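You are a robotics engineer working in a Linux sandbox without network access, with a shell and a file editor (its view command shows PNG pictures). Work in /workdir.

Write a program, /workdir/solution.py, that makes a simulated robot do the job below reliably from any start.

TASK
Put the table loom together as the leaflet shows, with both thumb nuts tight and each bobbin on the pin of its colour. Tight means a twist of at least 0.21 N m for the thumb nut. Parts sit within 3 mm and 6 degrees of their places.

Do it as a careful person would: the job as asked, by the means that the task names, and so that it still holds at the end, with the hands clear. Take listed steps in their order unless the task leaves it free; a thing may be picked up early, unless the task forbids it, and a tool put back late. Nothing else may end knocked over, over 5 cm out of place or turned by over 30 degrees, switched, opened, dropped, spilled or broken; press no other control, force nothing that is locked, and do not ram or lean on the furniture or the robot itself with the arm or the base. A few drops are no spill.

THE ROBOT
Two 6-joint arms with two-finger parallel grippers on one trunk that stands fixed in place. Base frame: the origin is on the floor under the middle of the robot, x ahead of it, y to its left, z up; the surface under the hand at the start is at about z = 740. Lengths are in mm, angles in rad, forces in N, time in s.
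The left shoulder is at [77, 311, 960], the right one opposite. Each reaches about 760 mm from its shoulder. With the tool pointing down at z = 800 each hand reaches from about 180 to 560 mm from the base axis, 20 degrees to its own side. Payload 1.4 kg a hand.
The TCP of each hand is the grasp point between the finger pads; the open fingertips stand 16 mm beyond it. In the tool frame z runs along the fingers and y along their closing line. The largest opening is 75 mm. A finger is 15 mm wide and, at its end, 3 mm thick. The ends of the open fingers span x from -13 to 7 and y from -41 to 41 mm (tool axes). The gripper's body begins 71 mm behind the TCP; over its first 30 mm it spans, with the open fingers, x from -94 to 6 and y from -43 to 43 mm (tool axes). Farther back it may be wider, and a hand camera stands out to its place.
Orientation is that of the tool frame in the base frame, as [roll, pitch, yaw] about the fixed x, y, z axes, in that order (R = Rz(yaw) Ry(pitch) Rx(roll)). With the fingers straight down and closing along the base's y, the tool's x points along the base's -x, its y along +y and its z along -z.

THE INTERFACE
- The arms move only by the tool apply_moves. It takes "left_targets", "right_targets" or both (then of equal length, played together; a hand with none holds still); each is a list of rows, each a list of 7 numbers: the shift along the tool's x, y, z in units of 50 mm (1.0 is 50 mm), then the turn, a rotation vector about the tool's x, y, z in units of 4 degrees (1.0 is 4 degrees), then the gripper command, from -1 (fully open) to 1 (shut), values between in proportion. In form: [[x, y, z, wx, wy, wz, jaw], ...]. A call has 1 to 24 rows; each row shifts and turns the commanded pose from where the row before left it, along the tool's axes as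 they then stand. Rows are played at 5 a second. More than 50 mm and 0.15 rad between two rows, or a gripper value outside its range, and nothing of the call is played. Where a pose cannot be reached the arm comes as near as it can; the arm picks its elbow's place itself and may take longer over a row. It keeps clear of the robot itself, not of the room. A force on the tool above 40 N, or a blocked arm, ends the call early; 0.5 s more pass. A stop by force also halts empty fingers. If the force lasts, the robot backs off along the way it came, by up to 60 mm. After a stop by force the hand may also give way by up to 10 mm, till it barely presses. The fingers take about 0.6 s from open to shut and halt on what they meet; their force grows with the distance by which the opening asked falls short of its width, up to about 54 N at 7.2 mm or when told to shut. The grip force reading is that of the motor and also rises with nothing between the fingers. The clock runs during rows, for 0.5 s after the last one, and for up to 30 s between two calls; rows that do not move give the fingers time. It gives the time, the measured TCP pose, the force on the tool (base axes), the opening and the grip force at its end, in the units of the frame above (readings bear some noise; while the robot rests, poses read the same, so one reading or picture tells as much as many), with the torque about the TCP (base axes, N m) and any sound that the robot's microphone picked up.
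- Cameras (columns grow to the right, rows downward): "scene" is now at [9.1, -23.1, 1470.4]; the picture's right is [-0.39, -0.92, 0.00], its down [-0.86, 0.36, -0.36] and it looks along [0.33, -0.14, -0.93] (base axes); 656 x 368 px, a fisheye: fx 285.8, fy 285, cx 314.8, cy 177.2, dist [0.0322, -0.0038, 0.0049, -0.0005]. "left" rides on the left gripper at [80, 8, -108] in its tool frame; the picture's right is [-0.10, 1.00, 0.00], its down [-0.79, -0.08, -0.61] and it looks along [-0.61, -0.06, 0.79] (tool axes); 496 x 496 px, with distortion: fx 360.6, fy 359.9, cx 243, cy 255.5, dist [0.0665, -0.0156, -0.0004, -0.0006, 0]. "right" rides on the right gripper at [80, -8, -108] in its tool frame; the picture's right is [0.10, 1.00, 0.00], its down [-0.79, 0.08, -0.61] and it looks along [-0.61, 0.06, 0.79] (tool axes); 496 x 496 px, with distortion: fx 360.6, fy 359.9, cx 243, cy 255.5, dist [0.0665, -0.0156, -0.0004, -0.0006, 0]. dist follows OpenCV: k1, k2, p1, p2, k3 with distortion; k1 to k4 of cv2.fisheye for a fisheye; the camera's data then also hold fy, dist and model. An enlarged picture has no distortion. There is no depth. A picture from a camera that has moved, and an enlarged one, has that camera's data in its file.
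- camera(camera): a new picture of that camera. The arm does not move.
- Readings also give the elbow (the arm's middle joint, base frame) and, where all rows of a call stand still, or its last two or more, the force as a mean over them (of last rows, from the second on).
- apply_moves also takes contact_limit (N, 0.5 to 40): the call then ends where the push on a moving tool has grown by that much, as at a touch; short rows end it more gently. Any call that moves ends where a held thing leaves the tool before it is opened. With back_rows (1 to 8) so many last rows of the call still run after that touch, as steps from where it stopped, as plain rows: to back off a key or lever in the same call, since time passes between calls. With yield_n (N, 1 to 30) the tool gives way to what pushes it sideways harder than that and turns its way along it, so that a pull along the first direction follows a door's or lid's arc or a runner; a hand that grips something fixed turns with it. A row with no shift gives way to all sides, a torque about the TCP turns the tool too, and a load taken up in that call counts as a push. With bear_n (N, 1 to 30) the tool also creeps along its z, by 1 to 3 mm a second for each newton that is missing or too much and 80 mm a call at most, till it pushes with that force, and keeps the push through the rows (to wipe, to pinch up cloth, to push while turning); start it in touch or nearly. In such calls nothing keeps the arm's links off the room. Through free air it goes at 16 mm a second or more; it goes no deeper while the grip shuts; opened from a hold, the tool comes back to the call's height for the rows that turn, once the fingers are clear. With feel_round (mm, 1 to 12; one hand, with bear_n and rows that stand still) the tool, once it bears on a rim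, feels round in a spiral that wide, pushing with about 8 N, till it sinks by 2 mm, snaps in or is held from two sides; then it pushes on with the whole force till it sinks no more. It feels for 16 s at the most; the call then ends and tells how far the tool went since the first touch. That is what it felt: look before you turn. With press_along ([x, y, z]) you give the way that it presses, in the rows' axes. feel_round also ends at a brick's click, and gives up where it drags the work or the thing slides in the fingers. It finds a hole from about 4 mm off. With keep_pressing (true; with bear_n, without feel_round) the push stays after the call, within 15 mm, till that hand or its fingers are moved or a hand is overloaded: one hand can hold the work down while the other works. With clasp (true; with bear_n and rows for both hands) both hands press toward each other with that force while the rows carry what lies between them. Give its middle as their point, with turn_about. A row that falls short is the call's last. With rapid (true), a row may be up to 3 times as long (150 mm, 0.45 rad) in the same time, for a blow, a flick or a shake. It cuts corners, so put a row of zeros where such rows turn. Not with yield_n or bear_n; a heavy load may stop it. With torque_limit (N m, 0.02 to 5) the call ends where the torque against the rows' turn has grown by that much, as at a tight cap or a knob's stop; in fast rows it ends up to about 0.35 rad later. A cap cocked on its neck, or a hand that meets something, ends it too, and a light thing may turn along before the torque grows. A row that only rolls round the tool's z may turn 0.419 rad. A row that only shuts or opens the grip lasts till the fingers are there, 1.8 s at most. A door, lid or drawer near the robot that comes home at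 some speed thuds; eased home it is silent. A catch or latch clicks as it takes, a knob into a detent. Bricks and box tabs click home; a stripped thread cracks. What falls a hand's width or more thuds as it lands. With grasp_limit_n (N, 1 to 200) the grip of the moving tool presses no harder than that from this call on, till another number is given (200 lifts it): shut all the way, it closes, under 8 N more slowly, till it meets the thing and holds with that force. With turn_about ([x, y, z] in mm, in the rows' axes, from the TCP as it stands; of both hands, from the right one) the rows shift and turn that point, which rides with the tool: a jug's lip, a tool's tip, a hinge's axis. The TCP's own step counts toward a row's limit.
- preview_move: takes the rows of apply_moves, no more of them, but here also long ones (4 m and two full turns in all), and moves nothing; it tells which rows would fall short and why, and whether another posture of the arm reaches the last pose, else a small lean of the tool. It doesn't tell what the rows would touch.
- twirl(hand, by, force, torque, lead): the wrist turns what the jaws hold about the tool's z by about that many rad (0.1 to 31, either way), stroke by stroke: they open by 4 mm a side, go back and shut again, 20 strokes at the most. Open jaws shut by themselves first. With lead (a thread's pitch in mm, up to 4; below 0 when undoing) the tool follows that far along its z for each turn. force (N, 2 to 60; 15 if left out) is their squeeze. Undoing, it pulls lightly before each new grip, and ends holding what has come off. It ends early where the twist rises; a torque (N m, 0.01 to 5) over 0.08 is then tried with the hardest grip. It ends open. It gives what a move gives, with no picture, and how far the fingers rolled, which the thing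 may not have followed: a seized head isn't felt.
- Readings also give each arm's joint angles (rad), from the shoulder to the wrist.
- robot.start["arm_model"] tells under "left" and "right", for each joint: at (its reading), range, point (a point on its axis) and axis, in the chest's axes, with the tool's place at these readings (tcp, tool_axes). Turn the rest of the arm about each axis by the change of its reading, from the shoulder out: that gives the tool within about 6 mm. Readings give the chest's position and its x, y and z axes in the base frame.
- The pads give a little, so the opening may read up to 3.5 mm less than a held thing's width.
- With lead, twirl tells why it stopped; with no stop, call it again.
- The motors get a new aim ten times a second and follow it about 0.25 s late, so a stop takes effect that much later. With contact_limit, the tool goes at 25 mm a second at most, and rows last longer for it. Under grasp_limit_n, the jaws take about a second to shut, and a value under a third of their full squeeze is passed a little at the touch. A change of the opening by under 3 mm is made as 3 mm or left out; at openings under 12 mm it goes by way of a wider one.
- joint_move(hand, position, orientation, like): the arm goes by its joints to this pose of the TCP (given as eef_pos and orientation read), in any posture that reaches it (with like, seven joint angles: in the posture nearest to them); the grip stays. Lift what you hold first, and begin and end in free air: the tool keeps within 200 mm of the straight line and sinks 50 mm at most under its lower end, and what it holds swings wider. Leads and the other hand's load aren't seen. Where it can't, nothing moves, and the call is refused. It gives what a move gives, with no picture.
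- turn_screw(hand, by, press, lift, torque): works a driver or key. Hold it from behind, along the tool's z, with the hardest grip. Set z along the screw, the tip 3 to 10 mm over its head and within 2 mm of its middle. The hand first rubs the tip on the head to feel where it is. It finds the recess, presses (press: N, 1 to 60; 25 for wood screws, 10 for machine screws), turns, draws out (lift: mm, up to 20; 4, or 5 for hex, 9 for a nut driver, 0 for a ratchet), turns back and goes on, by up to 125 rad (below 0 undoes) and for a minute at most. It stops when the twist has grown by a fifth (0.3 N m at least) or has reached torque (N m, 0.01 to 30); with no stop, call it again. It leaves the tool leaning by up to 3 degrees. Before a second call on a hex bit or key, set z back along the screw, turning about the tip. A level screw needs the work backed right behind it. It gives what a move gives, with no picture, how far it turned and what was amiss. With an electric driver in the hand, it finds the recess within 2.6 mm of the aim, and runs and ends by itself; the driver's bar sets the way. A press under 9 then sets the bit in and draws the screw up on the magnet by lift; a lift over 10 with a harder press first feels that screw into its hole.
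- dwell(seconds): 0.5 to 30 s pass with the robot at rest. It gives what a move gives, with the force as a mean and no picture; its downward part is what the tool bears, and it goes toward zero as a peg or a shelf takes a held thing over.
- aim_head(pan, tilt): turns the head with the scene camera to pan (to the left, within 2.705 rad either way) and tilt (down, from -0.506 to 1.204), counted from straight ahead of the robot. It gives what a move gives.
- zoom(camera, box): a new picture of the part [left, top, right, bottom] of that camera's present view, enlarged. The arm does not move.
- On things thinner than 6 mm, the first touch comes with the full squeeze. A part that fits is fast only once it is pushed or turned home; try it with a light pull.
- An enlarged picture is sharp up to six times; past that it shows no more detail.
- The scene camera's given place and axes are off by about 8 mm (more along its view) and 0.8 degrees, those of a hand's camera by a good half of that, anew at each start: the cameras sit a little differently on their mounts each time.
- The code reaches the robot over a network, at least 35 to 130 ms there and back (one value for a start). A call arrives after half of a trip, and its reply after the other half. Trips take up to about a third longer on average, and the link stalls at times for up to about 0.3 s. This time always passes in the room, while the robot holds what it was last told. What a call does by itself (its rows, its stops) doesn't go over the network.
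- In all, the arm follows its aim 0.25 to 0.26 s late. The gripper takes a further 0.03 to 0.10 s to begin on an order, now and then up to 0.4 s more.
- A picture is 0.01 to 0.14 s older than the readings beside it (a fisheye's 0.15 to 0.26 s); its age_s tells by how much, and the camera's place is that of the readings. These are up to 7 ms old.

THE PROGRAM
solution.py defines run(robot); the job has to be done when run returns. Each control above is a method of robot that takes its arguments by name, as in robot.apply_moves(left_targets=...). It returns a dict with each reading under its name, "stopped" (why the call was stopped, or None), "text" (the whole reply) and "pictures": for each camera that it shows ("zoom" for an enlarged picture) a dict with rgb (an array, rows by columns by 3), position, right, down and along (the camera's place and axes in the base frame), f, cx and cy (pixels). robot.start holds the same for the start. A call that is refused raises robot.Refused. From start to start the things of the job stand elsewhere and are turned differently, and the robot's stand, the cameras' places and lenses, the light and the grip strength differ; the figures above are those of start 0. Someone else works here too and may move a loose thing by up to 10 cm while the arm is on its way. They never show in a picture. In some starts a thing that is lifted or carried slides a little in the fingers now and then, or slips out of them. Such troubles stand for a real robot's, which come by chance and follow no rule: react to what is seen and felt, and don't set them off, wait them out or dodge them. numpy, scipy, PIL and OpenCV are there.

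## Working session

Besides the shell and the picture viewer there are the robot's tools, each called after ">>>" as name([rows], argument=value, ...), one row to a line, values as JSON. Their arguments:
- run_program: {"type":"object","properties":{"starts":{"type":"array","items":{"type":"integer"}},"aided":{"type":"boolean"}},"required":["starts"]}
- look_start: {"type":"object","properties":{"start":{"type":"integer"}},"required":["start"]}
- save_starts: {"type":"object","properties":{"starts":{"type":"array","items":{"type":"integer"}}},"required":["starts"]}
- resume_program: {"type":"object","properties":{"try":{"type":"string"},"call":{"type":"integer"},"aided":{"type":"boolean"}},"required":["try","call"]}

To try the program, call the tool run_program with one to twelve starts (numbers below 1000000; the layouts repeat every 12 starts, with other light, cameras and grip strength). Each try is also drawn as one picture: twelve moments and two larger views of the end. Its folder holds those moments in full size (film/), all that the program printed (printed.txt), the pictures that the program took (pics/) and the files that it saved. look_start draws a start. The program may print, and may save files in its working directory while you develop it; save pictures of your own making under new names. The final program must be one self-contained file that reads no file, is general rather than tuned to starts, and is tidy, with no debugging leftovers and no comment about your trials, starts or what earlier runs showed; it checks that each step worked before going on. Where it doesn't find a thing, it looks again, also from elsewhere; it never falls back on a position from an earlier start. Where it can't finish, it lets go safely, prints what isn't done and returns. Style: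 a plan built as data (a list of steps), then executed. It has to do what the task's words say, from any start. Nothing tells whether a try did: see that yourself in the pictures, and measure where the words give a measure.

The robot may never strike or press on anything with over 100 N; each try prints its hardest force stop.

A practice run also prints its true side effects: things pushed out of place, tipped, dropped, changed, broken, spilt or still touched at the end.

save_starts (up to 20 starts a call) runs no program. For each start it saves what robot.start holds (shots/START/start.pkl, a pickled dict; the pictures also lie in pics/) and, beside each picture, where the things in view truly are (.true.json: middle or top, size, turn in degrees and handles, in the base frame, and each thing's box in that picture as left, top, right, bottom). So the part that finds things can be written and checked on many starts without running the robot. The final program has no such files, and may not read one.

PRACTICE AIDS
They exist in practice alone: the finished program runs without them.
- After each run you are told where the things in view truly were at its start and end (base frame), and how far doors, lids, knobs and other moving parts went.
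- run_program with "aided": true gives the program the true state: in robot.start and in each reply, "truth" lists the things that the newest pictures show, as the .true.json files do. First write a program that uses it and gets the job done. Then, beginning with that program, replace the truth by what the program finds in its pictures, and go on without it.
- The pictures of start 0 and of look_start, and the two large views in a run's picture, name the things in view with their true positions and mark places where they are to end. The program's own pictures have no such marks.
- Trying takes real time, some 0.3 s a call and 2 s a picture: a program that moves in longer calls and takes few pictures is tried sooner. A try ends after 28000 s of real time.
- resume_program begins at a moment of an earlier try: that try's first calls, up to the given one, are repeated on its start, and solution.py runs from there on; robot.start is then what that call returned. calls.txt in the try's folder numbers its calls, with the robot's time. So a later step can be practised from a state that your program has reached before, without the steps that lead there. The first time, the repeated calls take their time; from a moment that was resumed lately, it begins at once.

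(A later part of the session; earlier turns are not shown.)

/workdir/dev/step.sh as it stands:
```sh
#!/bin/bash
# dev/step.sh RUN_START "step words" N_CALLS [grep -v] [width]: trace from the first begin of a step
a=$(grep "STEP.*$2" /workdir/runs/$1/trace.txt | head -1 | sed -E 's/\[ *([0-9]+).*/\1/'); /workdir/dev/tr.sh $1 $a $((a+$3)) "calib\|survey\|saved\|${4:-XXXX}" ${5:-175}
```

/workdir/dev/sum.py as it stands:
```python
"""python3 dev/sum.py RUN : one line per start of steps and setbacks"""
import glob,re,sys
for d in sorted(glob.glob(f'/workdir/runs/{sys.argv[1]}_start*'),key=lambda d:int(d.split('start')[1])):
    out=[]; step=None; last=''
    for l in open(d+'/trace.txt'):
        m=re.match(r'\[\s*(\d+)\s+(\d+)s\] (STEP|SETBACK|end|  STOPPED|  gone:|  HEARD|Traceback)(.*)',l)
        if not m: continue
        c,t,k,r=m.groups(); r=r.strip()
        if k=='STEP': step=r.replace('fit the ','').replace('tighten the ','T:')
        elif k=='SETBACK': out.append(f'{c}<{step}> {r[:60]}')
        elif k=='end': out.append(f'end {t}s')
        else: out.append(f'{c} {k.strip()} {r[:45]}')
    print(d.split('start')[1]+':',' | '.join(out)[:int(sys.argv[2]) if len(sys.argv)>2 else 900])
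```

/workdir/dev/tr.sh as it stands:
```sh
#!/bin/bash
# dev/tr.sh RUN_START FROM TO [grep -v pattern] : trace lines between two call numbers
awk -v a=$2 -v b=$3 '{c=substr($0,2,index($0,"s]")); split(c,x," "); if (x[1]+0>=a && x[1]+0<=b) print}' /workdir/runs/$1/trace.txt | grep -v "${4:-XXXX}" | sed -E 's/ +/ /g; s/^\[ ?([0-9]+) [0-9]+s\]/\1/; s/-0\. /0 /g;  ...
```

>>> run_program(starts=[108,109,110,111,112,113,114,115,116,117,118,119], aided=true)

```text
start 108: the program ran to its end; ended at 1516 s after 984 calls; force stops 0; side effects: none; picture: runs/040_start108/film.png
truly, at the start (base frame, mm): loom side middle [560.0, 295.0, 797.0], turned -90.0 degrees; top rail middle [560.0, 195.0, 750.0], turned -90.0 degrees; loom side middle [560.0, 245.0, 797.0], turned -90.0 degrees; top rail middle [560.0, 145.0, 750.0], turned -90.0 degrees; kilim roller middle [585.0, -322.0, 760.0], turned -91.0 degrees; warp roller middle [648.0, -323.0, 760.0], turned -91.0 degrees; slatted heddle middle [560.0, 95.0, 803.0], turned 0.0 degrees; weaving comb middle [483.0, -411.0, 790.0], turned -1.0 degrees; red bobbin middle [519.0, -353.0, 766.0], turned -91.0 degrees; blue bobbin middle [521.0, -229.0, 766.0], turned -91.0 degrees; yellow bobbin middle [520.0, -291.0, 766.0], turned -91.0 degrees; thumb nut middle [458.0, -261.0, 751.0], turned 89.0 degrees; thumb nut middle [458.0, -326.0, 751.0], turned 89.0 degrees; red yarn tray middle [554.0, -322.0, 747.0], turned -91.0 degrees; yellow t-shirt middle [635.0, 434.0, 775.0], its own corners (two of the hem, then the upper outer ends) [[656.0, 344.0, 754.0], [669.0, 429.0, 742.0], [707.0, 504.0, 741.0], [545.0, 395.0, 744.0]], the middle of its top edge [594.0, 520.0, 744.0], 22% lying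 open; orange napkin middle [619.0, -567.0, 758.0], its own corners [[627.0, -548.0, 741.0], [721.0, -593.0, 741.0], [531.0, -557.0, 780.0], [483.0, -553.0, 741.0]], 22% lying open
truly, at the end (base frame, mm): loom side middle [610.0, 5.0, 801.0], turned -90.0 degrees; top rail middle [610.0, 5.0, 838.0], turned -90.0 degrees; loom side middle [610.0, -145.0, 801.0], turned -90.0 degrees; top rail middle [610.0, -146.0, 838.0], turned -90.0 degrees; kilim roller middle [550.0, -70.0, 818.0], turned -90.0 degrees; warp roller middle [670.0, -70.0, 818.0], turned -90.0 degrees; slatted heddle middle [610.0, -71.0, 807.0], turned -90.0 degrees; weaving comb middle [485.0, -134.0, 794.0], turned 90.0 degrees; red bobbin middle [484.0, 8.0, 784.0], turned -89.0 degrees; blue bobbin middle [485.0, -34.0, 784.0], turned -41.0 degrees; yellow bobbin middle [485.0, -76.0, 784.0], turned -71.0 degrees; thumb nut middle [610.0, -145.0, 851.0], turned 171.0 degrees; thumb nut middle [610.0, 5.0, 851.0], turned 93.0 degrees; red yarn tray middle [554.0, -322.0, 747.0], turned -91.0 degrees; red frame tray middle [560.0, 195.0, 747.0], turned -90.0 degrees; yellow t-shirt middle [635.0, 434.0, 775.0], its own corners (two of the hem, then the upper outer ends) [[656.0, 344.0, 754.0], [669.0, 429.0, 742.0], [707.0, 504.0, 741.0], [545.0, 395.0, 744.0]], the middle of its top edge [594.0, 520.0, 744.0], 22% lying open
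Setback: the bobbin nearby is not seen
The loom is put together.

start 109: the program ran to its end; ended at 1613 s after 1147 calls; force stops 0; side effects: none; picture: runs/040_start109/film.png
truly, at the start (base frame, mm): loom side middle [560.0, 295.0, 797.0], turned -90.0 degrees; top rail middle [560.0, 195.0, 750.0], turned -90.0 degrees; loom side middle [560.0, 245.0, 797.0], turned -90.0 degrees; top rail middle [560.0, 145.0, 750.0], turned -90.0 degrees; kilim roller middle [585.0, -340.0, 760.0], turned -91.0 degrees; warp roller middle [648.0, -342.0, 760.0], turned -91.0 degrees; slatted heddle middle [560.0, 95.0, 803.0], turned 0.0 degrees; weaving comb middle [483.0, -429.0, 790.0], turned -1.0 degrees; red bobbin middle [520.0, -371.0, 766.0], turned -91.0 degrees; blue bobbin middle [522.0, -247.0, 766.0], turned -91.0 degrees; yellow bobbin middle [508.0, -325.0, 766.0], turned -81.0 degrees; thumb nut middle [459.0, -278.0, 751.0], turned 89.0 degrees; thumb nut middle [458.0, -343.0, 751.0], turned 89.0 degrees; yellow t-shirt middle [635.0, 434.0, 775.0], its own corners (two of the hem, then the upper outer ends) [[656.0, 344.0, 754.0], [669.0, 429.0, 742.0], [707.0, 504.0, 741.0], [545.0, 395.0, 744.0]], the middle of its top edge [594.0, 520.0, 744.0], 22% lying open; red yarn tray middle [554.0, -340.0, 747.0], turned -91.0 degrees; red frame tray middle [560.0, 195.0, 747.0], turned -90.0 degrees
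truly, at the end (base frame, mm): loom side middle [610.0, 5.0, 801.0], turned -90.0 degrees; top rail middle [610.0, 5.0, 838.0], turned -90.0 degrees; loom side middle [610.0, -145.0, 801.0], turned -90.0 degrees; top rail middle [610.0, -146.0, 838.0], turned -90.0 degrees; kilim roller middle [550.0, -71.0, 818.0], turned -90.0 degrees; warp roller middle [670.0, -70.0, 818.0], turned -90.0 degrees; slatted heddle middle [610.0, -70.0, 807.0], turned -90.0 degrees; weaving comb middle [484.0, -134.0, 794.0], turned 90.0 degrees; red bobbin middle [484.0, 8.0, 784.0], turned -51.0 degrees; blue bobbin middle [484.0, -34.0, 784.0], turned -33.0 degrees; yellow bobbin middle [484.0, -76.0, 784.0], turned -5.0 degrees; thumb nut middle [610.0, -145.0, 851.0], turned -176.0 degrees; thumb nut middle [610.0, 5.0, 851.0], turned 89.0 degrees; red yarn tray middle [558.0, -340.0, 747.0], turned -91.0 degrees; red frame tray middle [560.0, 195.0, 747.0], turned -90.0 degrees; yellow t-shirt middle [635.0, 434.0, 775.0], its own corners (two of the hem, then the upper outer ends) [[656.0, 344.0, 754.0], [669.0, 429.0, 742.0], [707.0, 504.0, 741.0], [545.0, 395.0, 744.0]], the middle of its top edge [594.0, 520.0, 744.0], 22% lying open
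Setback: stopped in row 1 (right hand): the held thing left the tool; the commanded pose is now the measured one
Setback: the comb nearby is not seen
Setback: the bobbin is not seen
Setback: the comb is not seen
The loom is put together.

start 110: the program ran to its end; ended at 1418 s after 965 calls; force stops 0; side effects: none; picture: runs/040_start110/film.png
truly, at the start (base frame, mm): loom side middle [560.0, 295.0, 797.0], turned -90.0 degrees; top rail middle [560.0, 195.0, 750.0], turned -90.0 degrees; loom side middle [560.0, 245.0, 797.0], turned -90.0 degrees; top rail middle [560.0, 145.0, 750.0], turned -90.0 degrees; kilim roller middle [581.0, -336.0, 760.0], turned -88.0 degrees; warp roller middle [644.0, -334.0, 760.0], turned -88.0 degrees; slatted heddle middle [560.0, 95.0, 803.0], turned 0.0 degrees; weaving comb middle [482.0, -429.0, 790.0], turned 2.0 degrees; red bobbin middle [534.0, -390.0, 766.0], turned 97.0 degrees; blue bobbin middle [513.0, -246.0, 766.0], turned -88.0 degrees; yellow bobbin middle [524.0, -327.0, 766.0], turned 145.0 degrees; thumb nut middle [452.0, -280.0, 751.0], turned 92.0 degrees; thumb nut middle [454.0, -345.0, 751.0], turned 92.0 degrees; red yarn tray middle [550.0, -337.0, 747.0], turned -88.0 degrees; orange napkin middle [619.0, -567.0, 758.0], its own corners [[627.0, -548.0, 741.0], [721.0, -593.0, 741.0], [531.0, -557.0, 780.0], [483.0, -553.0, 741.0]], 22% lying open; yellow t-shirt middle [635.0, 434.0, 775.0], its own corners (two of the hem, then the upper outer ends) [[656.0, 344.0, 754.0], [669.0, 429.0, 742.0], [707.0, 504.0, 741.0], [545.0, 395.0, 744.0]], the middle of its top edge [594.0, 520.0, 744.0], 22% lying open
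truly, at the end (base frame, mm): loom side middle [610.0, 5.0, 801.0], turned -91.0 degrees; top rail middle [610.0, 6.0, 838.0], turned -91.0 degrees; loom side middle [609.0, -145.0, 801.0], turned -90.0 degrees; top rail middle [608.0, -145.0, 838.0], turned -90.0 degrees; kilim roller middle [550.0, -69.0, 818.0], turned -91.0 degrees; warp roller middle [669.0, -69.0, 818.0], turned -90.0 degrees; slatted heddle middle [610.0, -70.0, 807.0], turned -90.0 degrees; weaving comb middle [484.0, -133.0, 794.0], turned 90.0 degrees; red bobbin middle [484.0, 9.0, 784.0], turned 137.0 degrees; blue bobbin middle [484.0, -34.0, 784.0], turned -29.0 degrees; yellow bobbin middle [484.0, -75.0, 784.0], turned 166.0 degrees; thumb nut middle [609.0, -145.0, 851.0], turned 158.0 degrees; thumb nut middle [610.0, 5.0, 851.0], turned 95.0 degrees; red yarn tray middle [550.0, -337.0, 747.0], turned -88.0 degrees; red frame tray middle [560.0, 195.0, 747.0], turned -90.0 degrees; yellow t-shirt middle [635.0, 434.0, 775.0], its own corners (two of the hem, then the upper outer ends) [[656.0, 344.0, 754.0], [669.0, 429.0, 742.0], [707.0, 504.0, 741.0], [545.0, 395.0, 744.0]], the middle of its top edge [594.0, 520.0, 744.0], 22% lying open
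Setback: the right side does not sit in its place
Setback: stopped in row 6 (left hand): the held thing left the tool; the commanded pose is now the measured one
The loom is put together.

start 111: the program ran to its end; ended at 1444 s after 1005 calls; force stops 0; side effects: none; picture: runs/040_start111/film.png
truly, at the start (base frame, mm): loom side middle [560.0, 395.0, 797.0], turned -90.0 degrees; top rail middle [560.0, 295.0, 750.0], turned -90.0 degrees; loom side middle [560.0, 345.0, 797.0], turned -90.0 degrees; top rail middle [560.0, 245.0, 750.0], turned -90.0 degrees; kilim roller middle [591.0, -235.0, 760.0], turned -90.0 degrees; warp roller middle [654.0, -235.0, 760.0], turned -90.0 degrees; slatted heddle middle [560.0, 195.0, 803.0], turned 0.0 degrees; weaving comb middle [490.0, -325.0, 790.0], turned 0.0 degrees; red bobbin middle [526.0, -267.0, 766.0], turned -90.0 degrees; blue bobbin middle [526.0, -143.0, 766.0], turned -90.0 degrees; yellow bobbin middle [541.0, -200.0, 766.0], turned 30.0 degrees; thumb nut middle [464.0, -175.0, 751.0], turned 90.0 degrees; thumb nut middle [464.0, -240.0, 751.0], turned 90.0 degrees; red frame tray middle [560.0, 295.0, 747.0], turned -90.0 degrees; loom board middle [585.0, 30.0, 766.0], turned -90.0 degrees; orange napkin middle [619.0, -467.0, 758.0], its own corners [[628.0, -448.0, 741.0], [721.0, -492.0, 741.0], [531.0, -457.0, 780.0], [483.0, -453.0, 741.0]], 22% lying open
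truly, at the end (base frame, mm): loom side middle [610.0, 105.0, 801.0], turned -90.0 degrees; top rail middle [611.0, 105.0, 838.0], turned -90.0 degrees; loom side middle [610.0, -45.0, 801.0], turned -90.0 degrees; top rail middle [611.0, -45.0, 838.0], turned -89.0 degrees; kilim roller middle [551.0, 30.0, 818.0], turned -90.0 degrees; warp roller middle [671.0, 29.0, 818.0], turned -90.0 degrees; slatted heddle middle [610.0, 30.0, 807.0], turned -90.0 degrees; weaving comb middle [485.0, -34.0, 794.0], turned 90.0 degrees; red bobbin middle [485.0, 108.0, 784.0], turned -62.0 degrees; blue bobbin middle [485.0, 66.0, 784.0], turned -130.0 degrees; yellow bobbin middle [485.0, 24.0, 784.0], turned 60.0 degrees; thumb nut middle [610.0, -45.0, 851.0], turned 91.0 degrees; thumb nut middle [610.0, 105.0, 851.0], turned 42.0 degrees; red frame tray middle [560.0, 295.0, 747.0], turned -90.0 degrees; red yarn tray middle [562.0, -235.0, 747.0], turned -90.0 degrees; orange napkin middle [619.0, -467.0, 758.0], its own corners [[628.0, -448.0, 741.0], [721.0, -492.0, 741.0], [531.0, -457.0, 780.0], [483.0, -453.0, 741.0]], 22% lying open
The loom is put together.

start 112: the program ran to its end; ended at 1461 s after 984 calls; force stops 0; side effects: none; picture: runs/040_start112/film.png
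truly, at the start (base frame, mm): loom side middle [560.0, 245.0, 797.0], turned -90.0 degrees; top rail middle [560.0, 145.0, 750.0], turned -90.0 degrees; loom side middle [560.0, 195.0, 797.0], turned -90.0 degrees; top rail middle [560.0, 95.0, 750.0], turned -90.0 degrees; kilim roller middle [587.0, -381.0, 760.0], turned -90.0 degrees; warp roller middle [650.0, -381.0, 760.0], turned -90.0 degrees; slatted heddle middle [560.0, 45.0, 803.0], turned 0.0 degrees; weaving comb middle [486.0, -471.0, 790.0], turned 0.0 degrees; red bobbin middle [540.0, -395.0, 766.0], turned -179.0 degrees; blue bobbin middle [523.0, -289.0, 766.0], turned -90.0 degrees; yellow bobbin middle [522.0, -351.0, 766.0], turned -90.0 degrees; thumb nut middle [461.0, -321.0, 751.0], turned 90.0 degrees; thumb nut middle [460.0, -386.0, 751.0], turned 90.0 degrees; yellow t-shirt middle [635.0, 384.0, 775.0], its own corners (two of the hem, then the upper outer ends) [[656.0, 294.0, 754.0], [669.0, 379.0, 742.0], [707.0, 454.0, 741.0], [545.0, 345.0, 744.0]], the middle of its top edge [594.0, 470.0, 744.0], 22% lying open; red yarn tray middle [556.0, -381.0, 747.0], turned -90.0 degrees
truly, at the end (base frame, mm): loom side middle [610.0, -46.0, 801.0], turned -91.0 degrees; top rail middle [610.0, -45.0, 838.0], turned -91.0 degrees; loom side middle [609.0, -196.0, 801.0], turned -91.0 degrees; top rail middle [609.0, -195.0, 838.0], turned -91.0 degrees; kilim roller middle [549.0, -120.0, 818.0], turned -90.0 degrees; warp roller middle [669.0, -120.0, 818.0], turned -90.0 degrees; slatted heddle middle [610.0, -121.0, 807.0], turned -90.0 degrees; weaving comb middle [484.0, -184.0, 794.0], turned 90.0 degrees; red bobbin middle [484.0, -42.0, 784.0], turned -169.0 degrees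; blue bobbin middle [484.0, -84.0, 784.0], turned -20.0 degrees; yellow bobbin middle [484.0, -126.0, 784.0], turned -30.0 degrees; thumb nut middle [609.0, -196.0, 851.0], turned 88.0 degrees; thumb nut middle [610.0, -46.0, 851.0], turned 86.0 degrees; red yarn tray middle [557.0, -381.0, 747.0], turned -90.0 degrees; yellow t-shirt middle [635.0, 384.0, 775.0], its own corners (two of the hem, then the upper outer ends) [[656.0, 294.0, 754.0], [669.0, 379.0, 742.0], [707.0, 454.0, 741.0], [545.0, 345.0, 744.0]], the middle of its top edge [594.0, 470.0, 744.0], 22% lying open; red frame tray middle [560.0, 145.0, 747.0], turned -90.0 degrees
The loom is put together.

start 113: the program ran to its end; ended at 1480 s after 975 calls; force stops 0; side effects: none; picture: runs/040_start113/film.png
truly, at the start (base frame, mm): loom side middle [549.0, 237.0, 797.0], turned -86.0 degrees; top rail middle [555.0, 138.0, 750.0], turned -86.0 degrees; loom side middle [552.0, 188.0, 797.0], turned -86.0 degrees; top rail middle [558.0, 88.0, 750.0], turned -86.0 degrees; kilim roller middle [584.0, -376.0, 760.0], turned -87.0 degrees; warp roller middle [647.0, -373.0, 760.0], turned -87.0 degrees; slatted heddle middle [561.0, 38.0, 803.0], turned 4.0 degrees; weaving comb middle [487.0, -471.0, 790.0], turned 3.0 degrees; red bobbin middle [521.0, -411.0, 766.0], turned -87.0 degrees; blue bobbin middle [515.0, -287.0, 766.0], turned -87.0 degrees; yellow bobbin middle [518.0, -349.0, 766.0], turned -87.0 degrees; thumb nut middle [454.0, -322.0, 751.0], turned 93.0 degrees; thumb nut middle [457.0, -387.0, 751.0], turned 93.0 degrees; red yarn tray middle [553.0, -378.0, 747.0], turned -87.0 degrees; yellow t-shirt middle [635.0, 384.0, 775.0], its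 own corners (two of the hem, then the upper outer ends) [[656.0, 294.0, 754.0], [669.0, 379.0, 742.0], [707.0, 454.0, 741.0], [545.0, 345.0, 744.0]], the middle of its top edge [594.0, 470.0, 744.0], 22% lying open; orange napkin middle [619.0, -617.0, 758.0], its own corners [[627.0, -598.0, 741.0], [721.0, -643.0, 741.0], [531.0, -607.0, 780.0], [483.0, -603.0, 741.0]], 22% lying open
truly, at the end (base frame, mm): loom side middle [610.0, -45.0, 801.0], turned -90.0 degrees; top rail middle [609.0, -44.0, 838.0], turned -90.0 degrees; loom side middle [610.0, -195.0, 801.0], turned -90.0 degrees; top rail middle [610.0, -196.0, 838.0], turned -90.0 degrees; kilim roller middle [550.0, -119.0, 818.0], turned -90.0 degrees; warp roller middle [669.0, -119.0, 818.0], turned -90.0 degrees; slatted heddle middle [610.0, -120.0, 807.0], turned -90.0 degrees; weaving comb middle [485.0, -184.0, 794.0], turned 90.0 degrees; red bobbin middle [484.0, -42.0, 784.0], turned -58.0 degrees; blue bobbin middle [484.0, -84.0, 784.0], turned -17.0 degrees; yellow bobbin middle [484.0, -126.0, 784.0], turned -60.0 degrees; thumb nut middle [610.0, -195.0, 851.0], turned 101.0 degrees; thumb nut middle [610.0, -45.0, 851.0], turned 91.0 degrees; red yarn tray middle [553.0, -378.0, 747.0], turned -87.0 degrees; yellow t-shirt middle [635.0, 384.0, 775.0], its own corners (two of the hem, then the upper outer ends) [[656.0, 294.0, 754.0], [669.0, 379.0, 742.0], [707.0, 454.0, 741.0], [545.0, 345.0, 744.0]], the middle of its top edge [594.0, 470.0, 744.0], 22% lying open; red frame tray middle [555.0, 138.0, 747.0], turned -86.0 degrees
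Setback: stopped in row 3 (right hand): the held thing left the tool; the commanded pose is now the measured one
The loom is put together.

start 114: the program ran to its end; ended at 1422 s after 972 calls; force stops 0; side effects: none; picture: runs/040_start114/film.png
truly, at the start (base frame, mm): loom side middle [560.0, 395.0, 797.0], turned -90.0 degrees; top rail middle [560.0, 295.0, 750.0], turned -90.0 degrees; loom side middle [560.0, 345.0, 797.0], turned -90.0 degrees; top rail middle [560.0, 245.0, 750.0], turned -90.0 degrees; kilim roller middle [580.0, -236.0, 760.0], turned -91.0 degrees; warp roller middle [643.0, -237.0, 760.0], turned -91.0 degrees; slatted heddle middle [560.0, 195.0, 803.0], turned 0.0 degrees; weaving comb middle [478.0, -324.0, 790.0], turned -1.0 degrees; red bobbin middle [515.0, -267.0, 766.0], turned -91.0 degrees; blue bobbin middle [517.0, -143.0, 766.0], turned -91.0 degrees; yellow bobbin middle [516.0, -205.0, 766.0], turned -91.0 degrees; thumb nut middle [454.0, -174.0, 751.0], turned 89.0 degrees; thumb nut middle [453.0, -239.0, 751.0], turned 89.0 degrees; red frame tray middle [560.0, 295.0, 747.0], turned -90.0 degrees; orange napkin middle [619.0, -467.0, 758.0], its own corners [[627.0, -448.0, 741.0], [721.0, -493.0, 741.0], [531.0, -457.0, 780.0], [483.0, -453.0, 741.0]], 22% lying open; loom board middle [585.0, 30.0, 766.0], turned -90.0 degrees
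truly, at the end (base frame, mm): loom side middle [610.0, 105.0, 801.0], turned -90.0 degrees; top rail middle [611.0, 105.0, 838.0], turned -90.0 degrees; loom side middle [610.0, -45.0, 801.0], turned -90.0 degrees; top rail middle [611.0, -45.0, 838.0], turned -89.0 degrees; kilim roller middle [551.0, 30.0, 818.0], turned -90.0 degrees; warp roller middle [670.0, 31.0, 818.0], turned -90.0 degrees; slatted heddle middle [610.0, 29.0, 807.0], turned -90.0 degrees; weaving comb middle [485.0, -34.0, 794.0], turned 90.0 degrees; red bobbin middle [485.0, 108.0, 784.0], turned -64.0 degrees; blue bobbin middle [485.0, 66.0, 784.0], turned -131.0 degrees; yellow bobbin middle [484.0, 24.0, 784.0], turned -72.0 degrees; thumb nut middle [610.0, -45.0, 851.0], turned 112.0 degrees; thumb nut middle [610.0, 105.0, 851.0], turned 34.0 degrees; red frame tray middle [560.0, 295.0, 747.0], turned -90.0 degrees; red yarn tray middle [551.0, -236.0, 747.0], turned -91.0 degrees; orange napkin middle [619.0, -467.0, 758.0], its own corners [[627.0, -448.0, 741.0], [721.0, -493.0, 741.0], [531.0, -457.0, 780.0], [483.0, -453.0, 741.0]], 22% lying open
The loom is put together.

start 115: the program ran to its end; ended at 1477 s after 965 calls; force stops 0; side effects: none; picture: runs/040_start115/film.png
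truly, at the start (base frame, mm): loom side middle [560.0, 295.0, 797.0], turned -90.0 degrees; top rail middle [560.0, 195.0, 750.0], turned -90.0 degrees; loom side middle [560.0, 245.0, 797.0], turned -90.0 degrees; top rail middle [560.0, 145.0, 750.0], turned -90.0 degrees; kilim roller middle [598.0, -336.0, 760.0], turned -88.0 degrees; warp roller middle [661.0, -334.0, 760.0], turned -88.0 degrees; slatted heddle middle [560.0, 95.0, 803.0], turned 0.0 degrees; weaving comb middle [500.0, -429.0, 790.0], turned 2.0 degrees; red bobbin middle [523.0, -369.0, 766.0], turned -167.0 degrees; blue bobbin middle [530.0, -246.0, 766.0], turned -88.0 degrees; yellow bobbin middle [532.0, -308.0, 766.0], turned -88.0 degrees; thumb nut middle [469.0, -280.0, 751.0], turned 92.0 degrees; thumb nut middle [471.0, -345.0, 751.0], turned 92.0 degrees; red yarn tray middle [567.0, -337.0, 747.0], turned -88.0 degrees; orange napkin middle [619.0, -567.0, 758.0], its own corners [[627.0, -548.0, 741.0], [721.0, -593.0, 741.0], [531.0, -557.0, 780.0], [483.0, -553.0, 741.0]], 22% lying open; yellow t-shirt middle [635.0, 434.0, 775.0], its own corners (two of the hem, then the upper outer ends) [[656.0, 344.0, 754.0], [669.0, 429.0, 742.0], [707.0, 504.0, 741.0], [545.0, 395.0, 744.0]], the middle of its top edge [594.0, 520.0, 744.0], 22% lying open
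truly, at the end (base frame, mm): loom side middle [610.0, 5.0, 801.0], turned -90.0 degrees; top rail middle [611.0, 5.0, 838.0], turned -90.0 degrees; loom side middle [610.0, -145.0, 801.0], turned -90.0 degrees; top rail middle [611.0, -145.0, 838.0], turned -90.0 degrees; kilim roller middle [551.0, -70.0, 818.0], turned -90.0 degrees; warp roller middle [670.0, -69.0, 818.0], turned -90.0 degrees; slatted heddle middle [610.0, -70.0, 807.0], turned -90.0 degrees; weaving comb middle [485.0, -134.0, 794.0], turned 90.0 degrees; red bobbin middle [484.0, 8.0, 784.0], turned -138.0 degrees; blue bobbin middle [485.0, -35.0, 784.0], turned -37.0 degrees; yellow bobbin middle [485.0, -76.0, 784.0], turned -68.0 degrees; thumb nut middle [610.0, -145.0, 851.0], turned 166.0 degrees; thumb nut middle [610.0, 5.0, 851.0], turned 78.0 degrees; red yarn tray middle [569.0, -337.0, 747.0], turned -88.0 degrees; red frame tray middle [560.0, 195.0, 747.0], turned -90.0 degrees; yellow t-shirt middle [635.0, 434.0, 775.0], its own corners (two of the hem, then the upper outer ends) [[656.0, 344.0, 754.0], [669.0, 429.0, 742.0], [707.0, 504.0, 741.0], [545.0, 395.0, 744.0]], the middle of its top edge [594.0, 520.0, 744.0], 22% lying open
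The loom is put together.

start 116: the program ran to its end; ended at 1373 s after 958 calls; force stops 0; side effects: none; picture: runs/040_start116/film.png
truly, at the start (base frame, mm): loom side middle [560.0, 295.0, 797.0], turned -90.0 degrees; top rail middle [560.0, 195.0, 750.0], turned -90.0 degrees; loom side middle [560.0, 245.0, 797.0], turned -90.0 degrees; top rail middle [560.0, 145.0, 750.0], turned -90.0 degrees; kilim roller middle [596.0, -325.0, 760.0], turned -92.0 degrees; warp roller middle [659.0, -328.0, 760.0], turned -92.0 degrees; slatted heddle middle [560.0, 95.0, 803.0], turned 0.0 degrees; weaving comb middle [492.0, -411.0, 790.0], turned -2.0 degrees; red bobbin middle [530.0, -354.0, 766.0], turned -92.0 degrees; blue bobbin middle [535.0, -231.0, 766.0], turned -92.0 degrees; yellow bobbin middle [533.0, -292.0, 766.0], turned -92.0 degrees; thumb nut middle [472.0, -260.0, 751.0], turned 88.0 degrees; thumb nut middle [469.0, -325.0, 751.0], turned 88.0 degrees; red yarn tray middle [566.0, -324.0, 747.0], turned -92.0 degrees; orange napkin middle [619.0, -567.0, 758.0], its own corners [[627.0, -548.0, 741.0], [721.0, -593.0, 741.0], [531.0, -557.0, 780.0], [483.0, -553.0, 741.0]], 22% lying open; yellow t-shirt middle [635.0, 434.0, 775.0], its own corners (two of the hem, then the upper outer ends) [[656.0, 344.0, 754.0], [669.0, 429.0, 742.0], [707.0, 504.0, 741.0], [545.0, 395.0, 744.0]], the middle of its top edge [594.0, 520.0, 744.0], 22% lying open
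truly, at the end (base frame, mm): loom side middle [610.0, 5.0, 801.0], turned -90.0 degrees; top rail middle [609.0, 5.0, 838.0], turned -90.0 degrees; loom side middle [609.0, -145.0, 801.0], turned -90.0 degrees; top rail middle [610.0, -146.0, 838.0], turned -90.0 degrees; kilim roller middle [550.0, -70.0, 818.0], turned -90.0 degrees; warp roller middle [670.0, -69.0, 818.0], turned -90.0 degrees; slatted heddle middle [610.0, -70.0, 807.0], turned -90.0 degrees; weaving comb middle [485.0, -134.0, 794.0], turned 90.0 degrees; red bobbin middle [484.0, 8.0, 784.0], turned -53.0 degrees; blue bobbin middle [484.0, -34.0, 784.0], turned -43.0 degrees; yellow bobbin middle [484.0, -76.0, 784.0], turned -73.0 degrees; thumb nut middle [609.0, -145.0, 851.0], turned 173.0 degrees; thumb nut middle [610.0, 5.0, 851.0], turned 174.0 degrees; red yarn tray middle [566.0, -324.0, 747.0], turned -92.0 degrees; red frame tray middle [560.0, 195.0, 747.0], turned -90.0 degrees; yellow t-shirt middle [635.0, 434.0, 775.0], its own corners (two of the hem, then the upper outer ends) [[656.0, 344.0, 754.0], [669.0, 429.0, 742.0], [707.0, 504.0, 741.0], [545.0, 395.0, 744.0]], the middle of its top edge [594.0, 520.0, 744.0], 22% lying open
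The loom is put together.

start 117: the program ran to its end; ended at 1869 s after 1300 calls; force stops 0; side effects: none; picture: runs/040_start117/film.png
truly, at the start (base frame, mm): loom side middle [560.0, 395.0, 797.0], turned -90.0 degrees; top rail middle [560.0, 295.0, 750.0], turned -90.0 degrees; loom side middle [560.0, 345.0, 797.0], turned -90.0 degrees; top rail middle [560.0, 245.0, 750.0], turned -90.0 degrees; kilim roller middle [591.0, -235.0, 760.0], turned -90.0 degrees; warp roller middle [654.0, -235.0, 760.0], turned -90.0 degrees; slatted heddle middle [560.0, 195.0, 803.0], turned 0.0 degrees; weaving comb middle [490.0, -325.0, 790.0], turned 0.0 degrees; red bobbin middle [526.0, -267.0, 766.0], turned -90.0 degrees; blue bobbin middle [526.0, -143.0, 766.0], turned -90.0 degrees; yellow bobbin middle [513.0, -210.0, 766.0], turned 85.0 degrees; thumb nut middle [464.0, -175.0, 751.0], turned 90.0 degrees; thumb nut middle [464.0, -240.0, 751.0], turned 90.0 degrees; red frame tray middle [560.0, 295.0, 747.0], turned -90.0 degrees; orange napkin middle [619.0, -467.0, 758.0], its own corners [[627.0, -448.0, 741.0], [721.0, -493.0, 741.0], [531.0, -457.0, 780.0], [483.0, -453.0, 741.0]], 22% lying open; loom board middle [585.0, 30.0, 766.0], turned -90.0 degrees
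truly, at the end (base frame, mm): loom side middle [610.0, 105.0, 801.0], turned -90.0 degrees; top rail middle [610.0, 105.0, 838.0], turned -90.0 degrees; loom side middle [610.0, -45.0, 801.0], turned -90.0 degrees; top rail middle [610.0, -45.0, 838.0], turned 89.0 degrees; kilim roller middle [551.0, 30.0, 818.0], turned -90.0 degrees; warp roller middle [670.0, 30.0, 818.0], turned -90.0 degrees; slatted heddle middle [610.0, 29.0, 807.0], turned -90.0 degrees; weaving comb middle [485.0, -34.0, 794.0], turned 90.0 degrees; red bobbin middle [485.0, 108.0, 784.0], turned -65.0 degrees; blue bobbin middle [485.0, 66.0, 784.0], turned -130.0 degrees; yellow bobbin middle [485.0, 24.0, 784.0], turned 95.0 degrees; thumb nut middle [610.0, -45.0, 851.0], turned -176.0 degrees; thumb nut middle [610.0, 105.0, 851.0], turned 54.0 degrees; red frame tray middle [560.0, 295.0, 747.0], turned -90.0 degrees; red yarn tray middle [562.0, -235.0, 747.0], turned -90.0 degrees; orange napkin middle [619.0, -467.0, 758.0], its own corners [[627.0, -448.0, 741.0], [721.0, -493.0, 741.0], [531.0, -457.0, 780.0], [483.0, -453.0, 741.0]], 22% lying open
Setback: the rail is not seen
Setback: the rail does not go in
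Setback: the rail is not seen
The loom is put together.

start 118: the program ran to its end; ended at 1402 s after 932 calls; force stops 0; side effects: none; picture: runs/040_start118/film.png
truly, at the start (base frame, mm): loom side middle [560.0, 345.0, 797.0], turned -90.0 degrees; top rail middle [560.0, 245.0, 750.0], turned -90.0 degrees; loom side middle [560.0, 295.0, 797.0], turned -90.0 degrees; top rail middle [560.0, 195.0, 750.0], turned -90.0 degrees; kilim roller middle [602.0, -291.0, 760.0], turned -91.0 degrees; warp roller middle [665.0, -292.0, 760.0], turned -91.0 degrees; slatted heddle middle [560.0, 145.0, 803.0], turned 0.0 degrees; weaving comb middle [499.0, -379.0, 790.0], turned -1.0 degrees; red bobbin middle [536.0, -322.0, 766.0], turned -91.0 degrees; blue bobbin middle [539.0, -198.0, 766.0], turned -91.0 degrees; yellow bobbin middle [538.0, -260.0, 766.0], turned -91.0 degrees; thumb nut middle [476.0, -229.0, 751.0], turned 89.0 degrees; thumb nut middle [475.0, -294.0, 751.0], turned 89.0 degrees; red yarn tray middle [571.0, -290.0, 747.0], turned -91.0 degrees; orange napkin middle [619.0, -517.0, 758.0], its own corners [[627.0, -498.0, 741.0], [721.0, -543.0, 741.0], [531.0, -507.0, 780.0], [483.0, -503.0, 741.0]], 22% lying open; yellow t-shirt middle [635.0, 484.0, 775.0], its own corners (two of the hem, then the upper outer ends) [[656.0, 394.0, 754.0], [669.0, 479.0, 742.0], [707.0, 554.0, 741.0], [545.0, 445.0, 744.0]], the middle of its top edge [594.0, 570.0, 744.0], 22% lying open
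truly, at the end (base frame, mm): loom side middle [611.0, 55.0, 801.0], turned -90.0 degrees; top rail middle [611.0, 55.0, 838.0], turned -90.0 degrees; loom side middle [611.0, -95.0, 801.0], turned -90.0 degrees; top rail middle [612.0, -95.0, 838.0], turned -90.0 degrees; kilim roller middle [551.0, -20.0, 818.0], turned -90.0 degrees; warp roller middle [671.0, -21.0, 818.0], turned -89.0 degrees; slatted heddle middle [611.0, -21.0, 807.0], turned -90.0 degrees; weaving comb middle [486.0, -85.0, 794.0], turned 90.0 degrees; red bobbin middle [485.0, 57.0, 784.0], turned -62.0 degrees; blue bobbin middle [485.0, 15.0, 784.0], turned -31.0 degrees; yellow bobbin middle [485.0, -27.0, 784.0], turned -61.0 degrees; thumb nut middle [611.0, -95.0, 851.0], turned 161.0 degrees; thumb nut middle [611.0, 55.0, 851.0], turned 86.0 degrees; red yarn tray middle [572.0, -290.0, 747.0], turned -91.0 degrees; red frame tray middle [560.0, 245.0, 747.0], turned -90.0 degrees; yellow t-shirt middle [635.0, 484.0, 775.0], its own corners (two of the hem, then the upper outer ends) [[656.0, 394.0, 754.0], [669.0, 479.0, 742.0], [707.0, 554.0, 741.0], [545.0, 445.0, 744.0]], the middle of its top edge [594.0, 570.0, 744.0], 22% lying open
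Setback: the comb nearby is not seen
The loom is put together.

start 119: the program ran to its end; ended at 1308 s after 893 calls; force stops 0; side effects: none; picture: runs/040_start119/film.png
truly, at the start (base frame, mm): loom side middle [560.0, 295.0, 797.0], turned -90.0 degrees; top rail middle [560.0, 195.0, 750.0], turned -90.0 degrees; loom side middle [560.0, 245.0, 797.0], turned -90.0 degrees; top rail middle [560.0, 145.0, 750.0], turned -90.0 degrees; kilim roller middle [601.0, -331.0, 760.0], turned -90.0 degrees; warp roller middle [664.0, -331.0, 760.0], turned -90.0 degrees; slatted heddle middle [560.0, 95.0, 803.0], turned 0.0 degrees; weaving comb middle [500.0, -422.0, 790.0], turned 0.0 degrees; red bobbin middle [536.0, -363.0, 766.0], turned -90.0 degrees; blue bobbin middle [536.0, -239.0, 766.0], turned -90.0 degrees; yellow bobbin middle [536.0, -301.0, 766.0], turned -90.0 degrees; thumb nut middle [474.0, -272.0, 751.0], turned 90.0 degrees; thumb nut middle [474.0, -337.0, 751.0], turned 90.0 degrees; yellow t-shirt middle [635.0, 434.0, 775.0], its own corners (two of the hem, then the upper outer ends) [[656.0, 344.0, 754.0], [669.0, 429.0, 742.0], [707.0, 504.0, 741.0], [545.0, 395.0, 744.0]], the middle of its top edge [594.0, 520.0, 744.0], 22% lying open; red yarn tray middle [570.0, -331.0, 747.0], turned -90.0 degrees
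truly, at the end (base frame, mm): loom side middle [610.0, 5.0, 801.0], turned -90.0 degrees; top rail middle [611.0, 5.0, 838.0], turned -90.0 degrees; loom side middle [610.0, -145.0, 801.0], turned -90.0 degrees; top rail middle [610.0, -146.0, 838.0], turned -90.0 degrees; kilim roller middle [551.0, -69.0, 818.0], turned -90.0 degrees; warp roller middle [670.0, -70.0, 818.0], turned -90.0 degrees; slatted heddle middle [610.0, -70.0, 807.0], turned -90.0 degrees; weaving comb middle [485.0, -134.0, 794.0], turned 90.0 degrees; red bobbin middle [485.0, 8.0, 784.0], turned -74.0 degrees; blue bobbin middle [484.0, -34.0, 784.0], turned -29.0 degrees; yellow bobbin middle [484.0, -76.0, 784.0], turned -70.0 degrees; thumb nut middle [610.0, -145.0, 851.0], turned 168.0 degrees; thumb nut middle [610.0, 5.0, 851.0], turned 84.0 degrees; red yarn tray middle [571.0, -331.0, 747.0], turned -90.0 degrees; red frame tray middle [560.0, 195.0, 747.0], turned -90.0 degrees; yellow t-shirt middle [635.0, 434.0, 775.0], its own corners (two of the hem, then the upper outer ends) [[656.0, 344.0, 754.0], [669.0, 429.0, 742.0], [707.0, 504.0, 741.0], [545.0, 395.0, 744.0]], the middle of its top edge [594.0, 520.0, 744.0], 22% lying open
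The loom is put together.
```

```bash
cd /workdir && cp -r src dev/src_040 && cp dev/final_038.py solution.py && python3 dev/sum.py 040 600 | grep -v "^[0-9]*: end"; for d in runs/040_start*; do echo -n "$(grep -c 'stroke lagged' $d/trace.txt) "; done; echo; dev/step.sh 040_start117 "right rail" 75 "lag \[\|drift" 175 | head -60
```

```text
108: 506<left nut> the bobbin nearby is not seen | 515 gone: bobbin red [ 517.2 -352.7  743.6] | end 3076s
109: 218 STOPPED right: stopped in row 1 (right hand): the hel | 218<kilim roller> stopped in row 1 (right hand): the held thing left the tool; | 276 gone: comb None [ 481.1 -427.3  744.2] | 276 gone: nut None [ 457.  -343.   743.6] | 276 gone: nut None [ 458.3 -277.8  743.5] | 565<left nut> the comb nearby is not seen | 894<blue bobbin> the bobbin is not seen | 905 gone: bobbin blue [ 526.7 -248.4  743.7] | 990<comb> the comb is not seen | 1001 gone: comb None [ 484.8 -427.   743.8] | end 3202s
110: 71<right side> the right side does not sit in its place | 626 STOPPED left: stopped in row 6 (left hand): the held  | 626<T:left nut> stopped in row 6 (left hand): the held thing left the tool;  | end 2910s
111: 234 gone: nut None [ 463.8 -238.9  743.6] | end 2930s
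113: 315 STOPPED right: stopped in row 3 (right hand): the hel | 315<right nut> stopped in row 3 (right hand): the held thing left the tool; | 367 gone: bobbin yellow [ 516.  -348.6  743.7] | end 2978s
114: 238 gone: nut None [ 455.2 -174.1  743.6] | 238 gone: nut None [ 454.2 -239.2  743.6] | end 2880s
115: 248 gone: nut None [ 467.9 -279.9  743.5] | 248 gone: nut None [ 470.3 -344.6  743.5] | end 3077s
117: 245 gone: nut None [ 463.5 -175.8  743.6] | 245 gone: nut None [ 463.6 -240.9  743.6] | 258<right rail> the rail is not seen | 267 gone: rail None [559.3 242.5 743.9] | 465<right rail> the rail does not go in | 488<right rail> the rail is not seen | 497 gone: rail None [378.6  -0.9 740.2] | end 3832s
118: 235 gone: nut None [ 473.9 -294.2  743.5] | 235 gone: nut None [ 475.  -229.2  743.5] | 517<left nut> the comb nearby is not seen | end 3014s
0 0 0 0 5 0 0 2 1 0 0 0 
255 p070 examine nut 0.93/372 at [ 467.7 -177.1 751.7] lean 0 moved [ 4.2 -1.3 0.6 0 0.1 0.2] overlap False truth-est [ 1.3 1.1 -0.7]* tilt 0
255 STEP fit the right rail
255 direct 4.5
255 leg 4.5 left pick [478 244 761.] lean 45 az 0 tiltY 0 spare 250 room 0.75 put [528 -46 849.] lean 45 az -0 tiltY -0 spare 54 room 1.03 grip [-80.9 0 17.1]
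258 p071 look left hand [0 -0.4 0.4 -0.1 0 0 ] rest [ 0.8 233.4] rail [-0.1 -1.2 0 0 0 -0.1] [ 0.2 107.5] grades 0.70 0.13
258 p072 look left hand [0 -0.5 0.4 -0.1 0 0 ] rest [ 0.8 234.4] rail [-0.1 -1.3 0.6 0.1 -2 -0.3] [ 0.3 102 ] grades 0.70 0.21
258 p073 look left hand [-0.2 -0.6 0.5 -0.1 0.1 0.1] rest [ 0.8 233.4] rail [-0.1 -1.4 0 0 0 -0.1] [ 0.2 107.5] grades 0.69 0.13
258 SETBACK the rail is not seen
267 gone: rail None [559.3 242.5 743.9]
268 p075 look left hand [-0.1 -0.1 0.3 0 0 0 ] rest [ 0.8 668.9] grades 0.83
269 p076 look right hand [-0.2 0.1 -0.3 0 0 0 ] rest [ 0.7 607.1] grades 0.67
273 p077 examine rail 0.68/614 at [567.3 260.3 750.7] lean 1 moved [ 7.9 17.9 0.8 1.2 0.5 0.2] overlap False truth-est [-32.3 1.7 -0.7]* tilt 0
275 p078 examine rail 0.23/518 at [566.6 259.5 750.9] lean 9 moved [ 6.8 16.2 1.1 -7.1 5 2.7] overlap True truth-est [-31.6 2.5 -0.9]* tilt 0
277 p079 examine rail 0.23/562 at [557.7 259.1 755.7] lean 8 moved [-1.5 15.7 5.9 -8.6 -1.4 -2.1] overlap True truth-est [-22.7 2.9 -5.7]* tilt 0
279 p080 examine rail 0.33/574 at [564.3 245.1 757.7] lean 12 moved [ 6.3 2.5 7.9 -2.7 -12.2 18.3] overlap False truth-est [-29.3 16.9 -7.7]* tilt 0
279 STEP fit the right rail
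279 direct 4.5
279 leg 4.5 left pick [486 260 761.] lean 45 az 0 tiltY 0 spare 244 room 0.77 put [528 -46 849.] lean 45 az -0 tiltY -0 spare 54 room 1.03 grip [-80.9 0 17.1]
282 p081 look left hand [ 0.5 0.3 0.5 -0.1 0 0.1] rest [ 0.9 204.9] rail [-0.5 -0.2 0.6 -0.1 0.1 -0.1] [ 0.6 110 ] grades 0.79 0.35
282 p082 look left hand [ 0.5 0.3 0.6 -0.1 0 0.1] rest [ 0.9 204.3] rail [-2 -0.2 1 0 0.2 -0.1] [ 0.6 108.5] grades 0.80 0.33
282 p083 look left hand [ 1 0.4 0.5 -0.1 0 0 ] rest [ 0.9 205 ] rail [-0.4 -0.2 0.6 0 0.2 -0.1] [ 0.6 110 ] grades 0.77 0.34
284 p084 look left hand [-0.1 -0.7 0.1 -0.1 0 -0.1] rest [ 0.9 98.8] rail [-0.1 0.2 0.2 -0.1 -0.2 -0.2] [ 0.5 89.5] grades 0.89 0.38
284 p085 look left hand [-0.1 -0.6 0.1 -0.1 0 -0.1] rest [ 0.9 98.8] rail [ 0.2 0.6 1.1 0 -1.7 -0.1] [ 0.6 83.5] grades 0.89 0.35
284 p086 look left hand [ 1.4 -0.6 -0.5 -0.3 0 -0.4] rest [ 0.9 98.7] rail [-0.1 0.1 -0.1 -0.1 -0.1 -0.3] [ 0.6 90.5] grades 0.87 0.44
284 at grip, off [ 1.4 -0.6 -0.5 -0.3 0.4 0.1]
285 width 16.9 of 18.0
287 p087 look left hand [0 0.1 0.2 0.1 0 0.1] rest [ 0.8 240.7] rail [-0.2 0 -0.2 -0.1 0.1 0 ] [ 0.5 77.5] grades 0.76 0.35
287 p088 look left hand [0 0.1 0.2 0.1 -0.1 0.1] rest [ 0.8 240.7] rail [-0.4 0.1 -0.1 0.2 2.3 0.2] [ 0.7 56.5] grades 0.77 0.44
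287 p089 look left hand [0 0.1 0.2 0.1 0 0.1] rest [ 0.8 242.7] rail [ 2.3 -1.2 0.1 1.5 -7.1 1.2] [ 0.5 105 ] grades 0.75 0.36
287 p090 look left hand [-0.3 0.1 0.4 0.2 0 0.1] rest [ 0.9 242.9] rail [-0.3 0 -0.3 0 -0.1 0 ] [ 0.5 81.5] grades 0.78 0.34
292 p091 look left hand [ 0.7 0.3 -0.1 -0.1 0 0 ] rest [ 0.8 1277 ] rail [-1.2 0 1.5 -0.4 -2.4 0.1] [ 0.6 264.5] grades 0.56 0.40
292 p092 look left hand [ 0.8 0.3 -0.1 -0.1 0 0 ] rest [ 0.8 1278.4] rail [-1.5 0 1.7 0.1 -2.8 0.7] [ 0.7 268.5] grades 0.56 0.48
292 p093 look left hand [ 0.6 0.4 0 -0.1 0 0 ] rest [ 0.8 1276.8] rail [-1.4 0.1 1.8 -1.2 -2.2 0.2] [ 0.6 264.5] grades 0.57 0.44
292 p094 look left hand [ 1 0.5 -0.1 -0.2 0 0.1] rest [ 0.7 1280.6] rail [-1.2 0 1.7 -0.5 -2.3 0 ] [ 0.6 261 ] grades 0.53 0.45
296 p095 look left hand [-0.3 -0.2 -0.8 0 0 0 ] rest [ 0.8 1373.5] rail [ 0.4 0 -0.1 -0.3 0.1 0.1] [ 0.6 267.5] grades 0.61 0.43 !rail 0.27/10
296 p096 look left hand [-0.2 -0.2 -0.8 0 0 0 ] rest [ 0.8 1373.5] rail [ 0.5 -0.1 -0.3 -0.3 0.1 0.3] [ 0.6 266.5] grades 0.60 0.40 !rail 0.27/10
296 p097 look left hand [-0.2 -0.2 -0.9 0 0 0 ] rest [ 0.8 1365 ] rail [ 0.3 -1.2 -1 0.6 -0.8 2 ] [ 0.6 278.5] grades 0.61 0.42
296 p098 look left hand [-0.8 -0.1 -0.9 0 0 -0.4] rest [ 0.8 1367.8] rail [0 0 0 -0.2 -0.1 0.2] [ 0.6 271.5] grades 0.66 0.40
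296 over seat, off [-0.9 -1 -0.9 0.3 0.2 0.1] truth-est [-34.6 -1.6 0.9] tilt 1
297 pressed, off [ 2.2 0.1 6.3 -0.2 -0.9 0.4] F [-2 1.7 1.7]
300 p099 look left hand [-0.6 -0.9 1 0 0 -0.1] rest [ 0.8 1297 ] rail [-0.4 -0.4 -0.3 0 -0.5 0.6] [ 0.6 264.5] grades 0.67 0.45
300 p100 look left hand [-0.6 -1 0.9 0 0 -0.1] rest [ 0.8 1296.2] rail [-0.3 -0.2 -0.3 -0.2 -0.4 0.4] [ 0.6 263 ] grades 0.67 0.42
300 p101 look left hand [-0.6 -0.9 1 0 0 -0.1] rest [ 0.8 1293.8] rail [-0.4 -0.7 -0.6 0 -0.8 1.2] [ 0.6 270.5] grades 0.68 0.43
300 p102 look left hand [-1.3 -1 0.9 0 -0.3 -0.5] rest [ 0.8 1285.4] rail [-0.2 -0.3 -0.2 -0.5 0 0 ] [ 0.6 259.5] grades 0.70 0.40
300 seen, off [ 1.3 -1.3 7.9 0.2 -1.4 -0.2] truth-est [-34.1 -1.1 -0.8] tilt 1
301 pressed, off [ 1.1 -0.3 6.1 0.3 -0.9 0.4] F [-1.6 1.4 4.8]
304 p103 look left hand [-0.1 -0.2 0.6 0.1 0 0 ] rest [ 0.8 1305.8] rail [-0.8 0.2 -0.6 -0.3 -0.7 -0.1] [ 0.6 262 ] grades 0.61 0.44
304 p104 look left hand [-0.1 -0.2 0.6 0.1 0 0 ] rest [ 0.8 1303.4] rail [-1.1 0 -0.4 -0.1 -0.8 -0.1] [ 0.7 262.5] grades 0.62 0.46
304 p105 look left hand [-0.1 -0.2 0.6 0.1 0 0 ] rest [ 0.8 1304.2] rail [-1.1 0.2 -0.2 -0.4 -0.8 0.1] [ 0.6 265 ] grades 0.61 0.42
304 p106 look left hand [-0.4 -0.4 0.6 0.1 -0.3 0 ] rest [ 0.8 1294.5] rail [-0.6 0.1 -0.3 -0.5 -0.2 -0.5] [ 0.6 257.5] grades 0.55 0.41
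304 seen, off [ 0.8 -0.4 7.7 0.6 -1.6 0.6] truth-est [-33.9 -1.1 -0.6] tilt 1
309 p107 look left hand [-0.3 0.1 -1.4 -0.1 0.1 0 ] rest [ 0.8 1348.4] rail [ 0.1 0 -0.2 0.1 0.2 0 ] [ 0.7 268.5] grades 0.69 0.44
309 p108 look left hand [-0.3 0.1 -1.5 -0.1 0.1 0 ] rest [ 0.8 1348.4] rail [-0.1 0.2 0 0.1 0.2 0 ] [ 0.6 272.5] grades 0.69 0.44
309 p109 look left hand [-0.3 0.1 -1.4 -0.1 0.1 0 ] rest [ 0.8 1349.5] rail [ 0.4 0.2 -0.2 -0.4 0.6 -0.8] [ 0.6 265.5] grades 0.69 0.41
309 p110 look left hand [-0.1 0.4 -1.7 -0.3 -0.1 -0.5] rest [ 0.8 1347.4] rail [ 0.2 0.1 -0.5 0.2 0.1 0 ] [ 0.7 269.5] grades 0.72 0.43
309 over seat, off [-0.9 0.2 -2.6 0.2 0.1 -0.2] truth-est [-34.2 -0.6 0.6] tilt 1
310 pressed, off [ 0.8 0.2 7.4 -0.2 -0.4 0.2] F [-1.4 0.8 2.8]
313 p111 look left hand [0 -0.4 0.6 0 0 0 ] rest [ 0.8 1296.7] rail [-0.2 0.1 0 0 -0.1 -0.1] [ 0.6 260 ] grades 0.72 0.42
313 p112 look left hand [0 -0.3 0.6 0 0 0 ] rest [ 0.8 1294.4] rail [-0.4 0.1 0.2 0 -0.1 -0.1] [ 0.6 259 ] grades 0.72 0.44
313 p113 look left hand [0 -0.3 0.6 0 0 0 ] rest [ 0.8 1295.1] rail [-0.4 0.1 0.3 0 -0.1 -0.1] [ 0.6 259 ] grades 0.72 0.42
```

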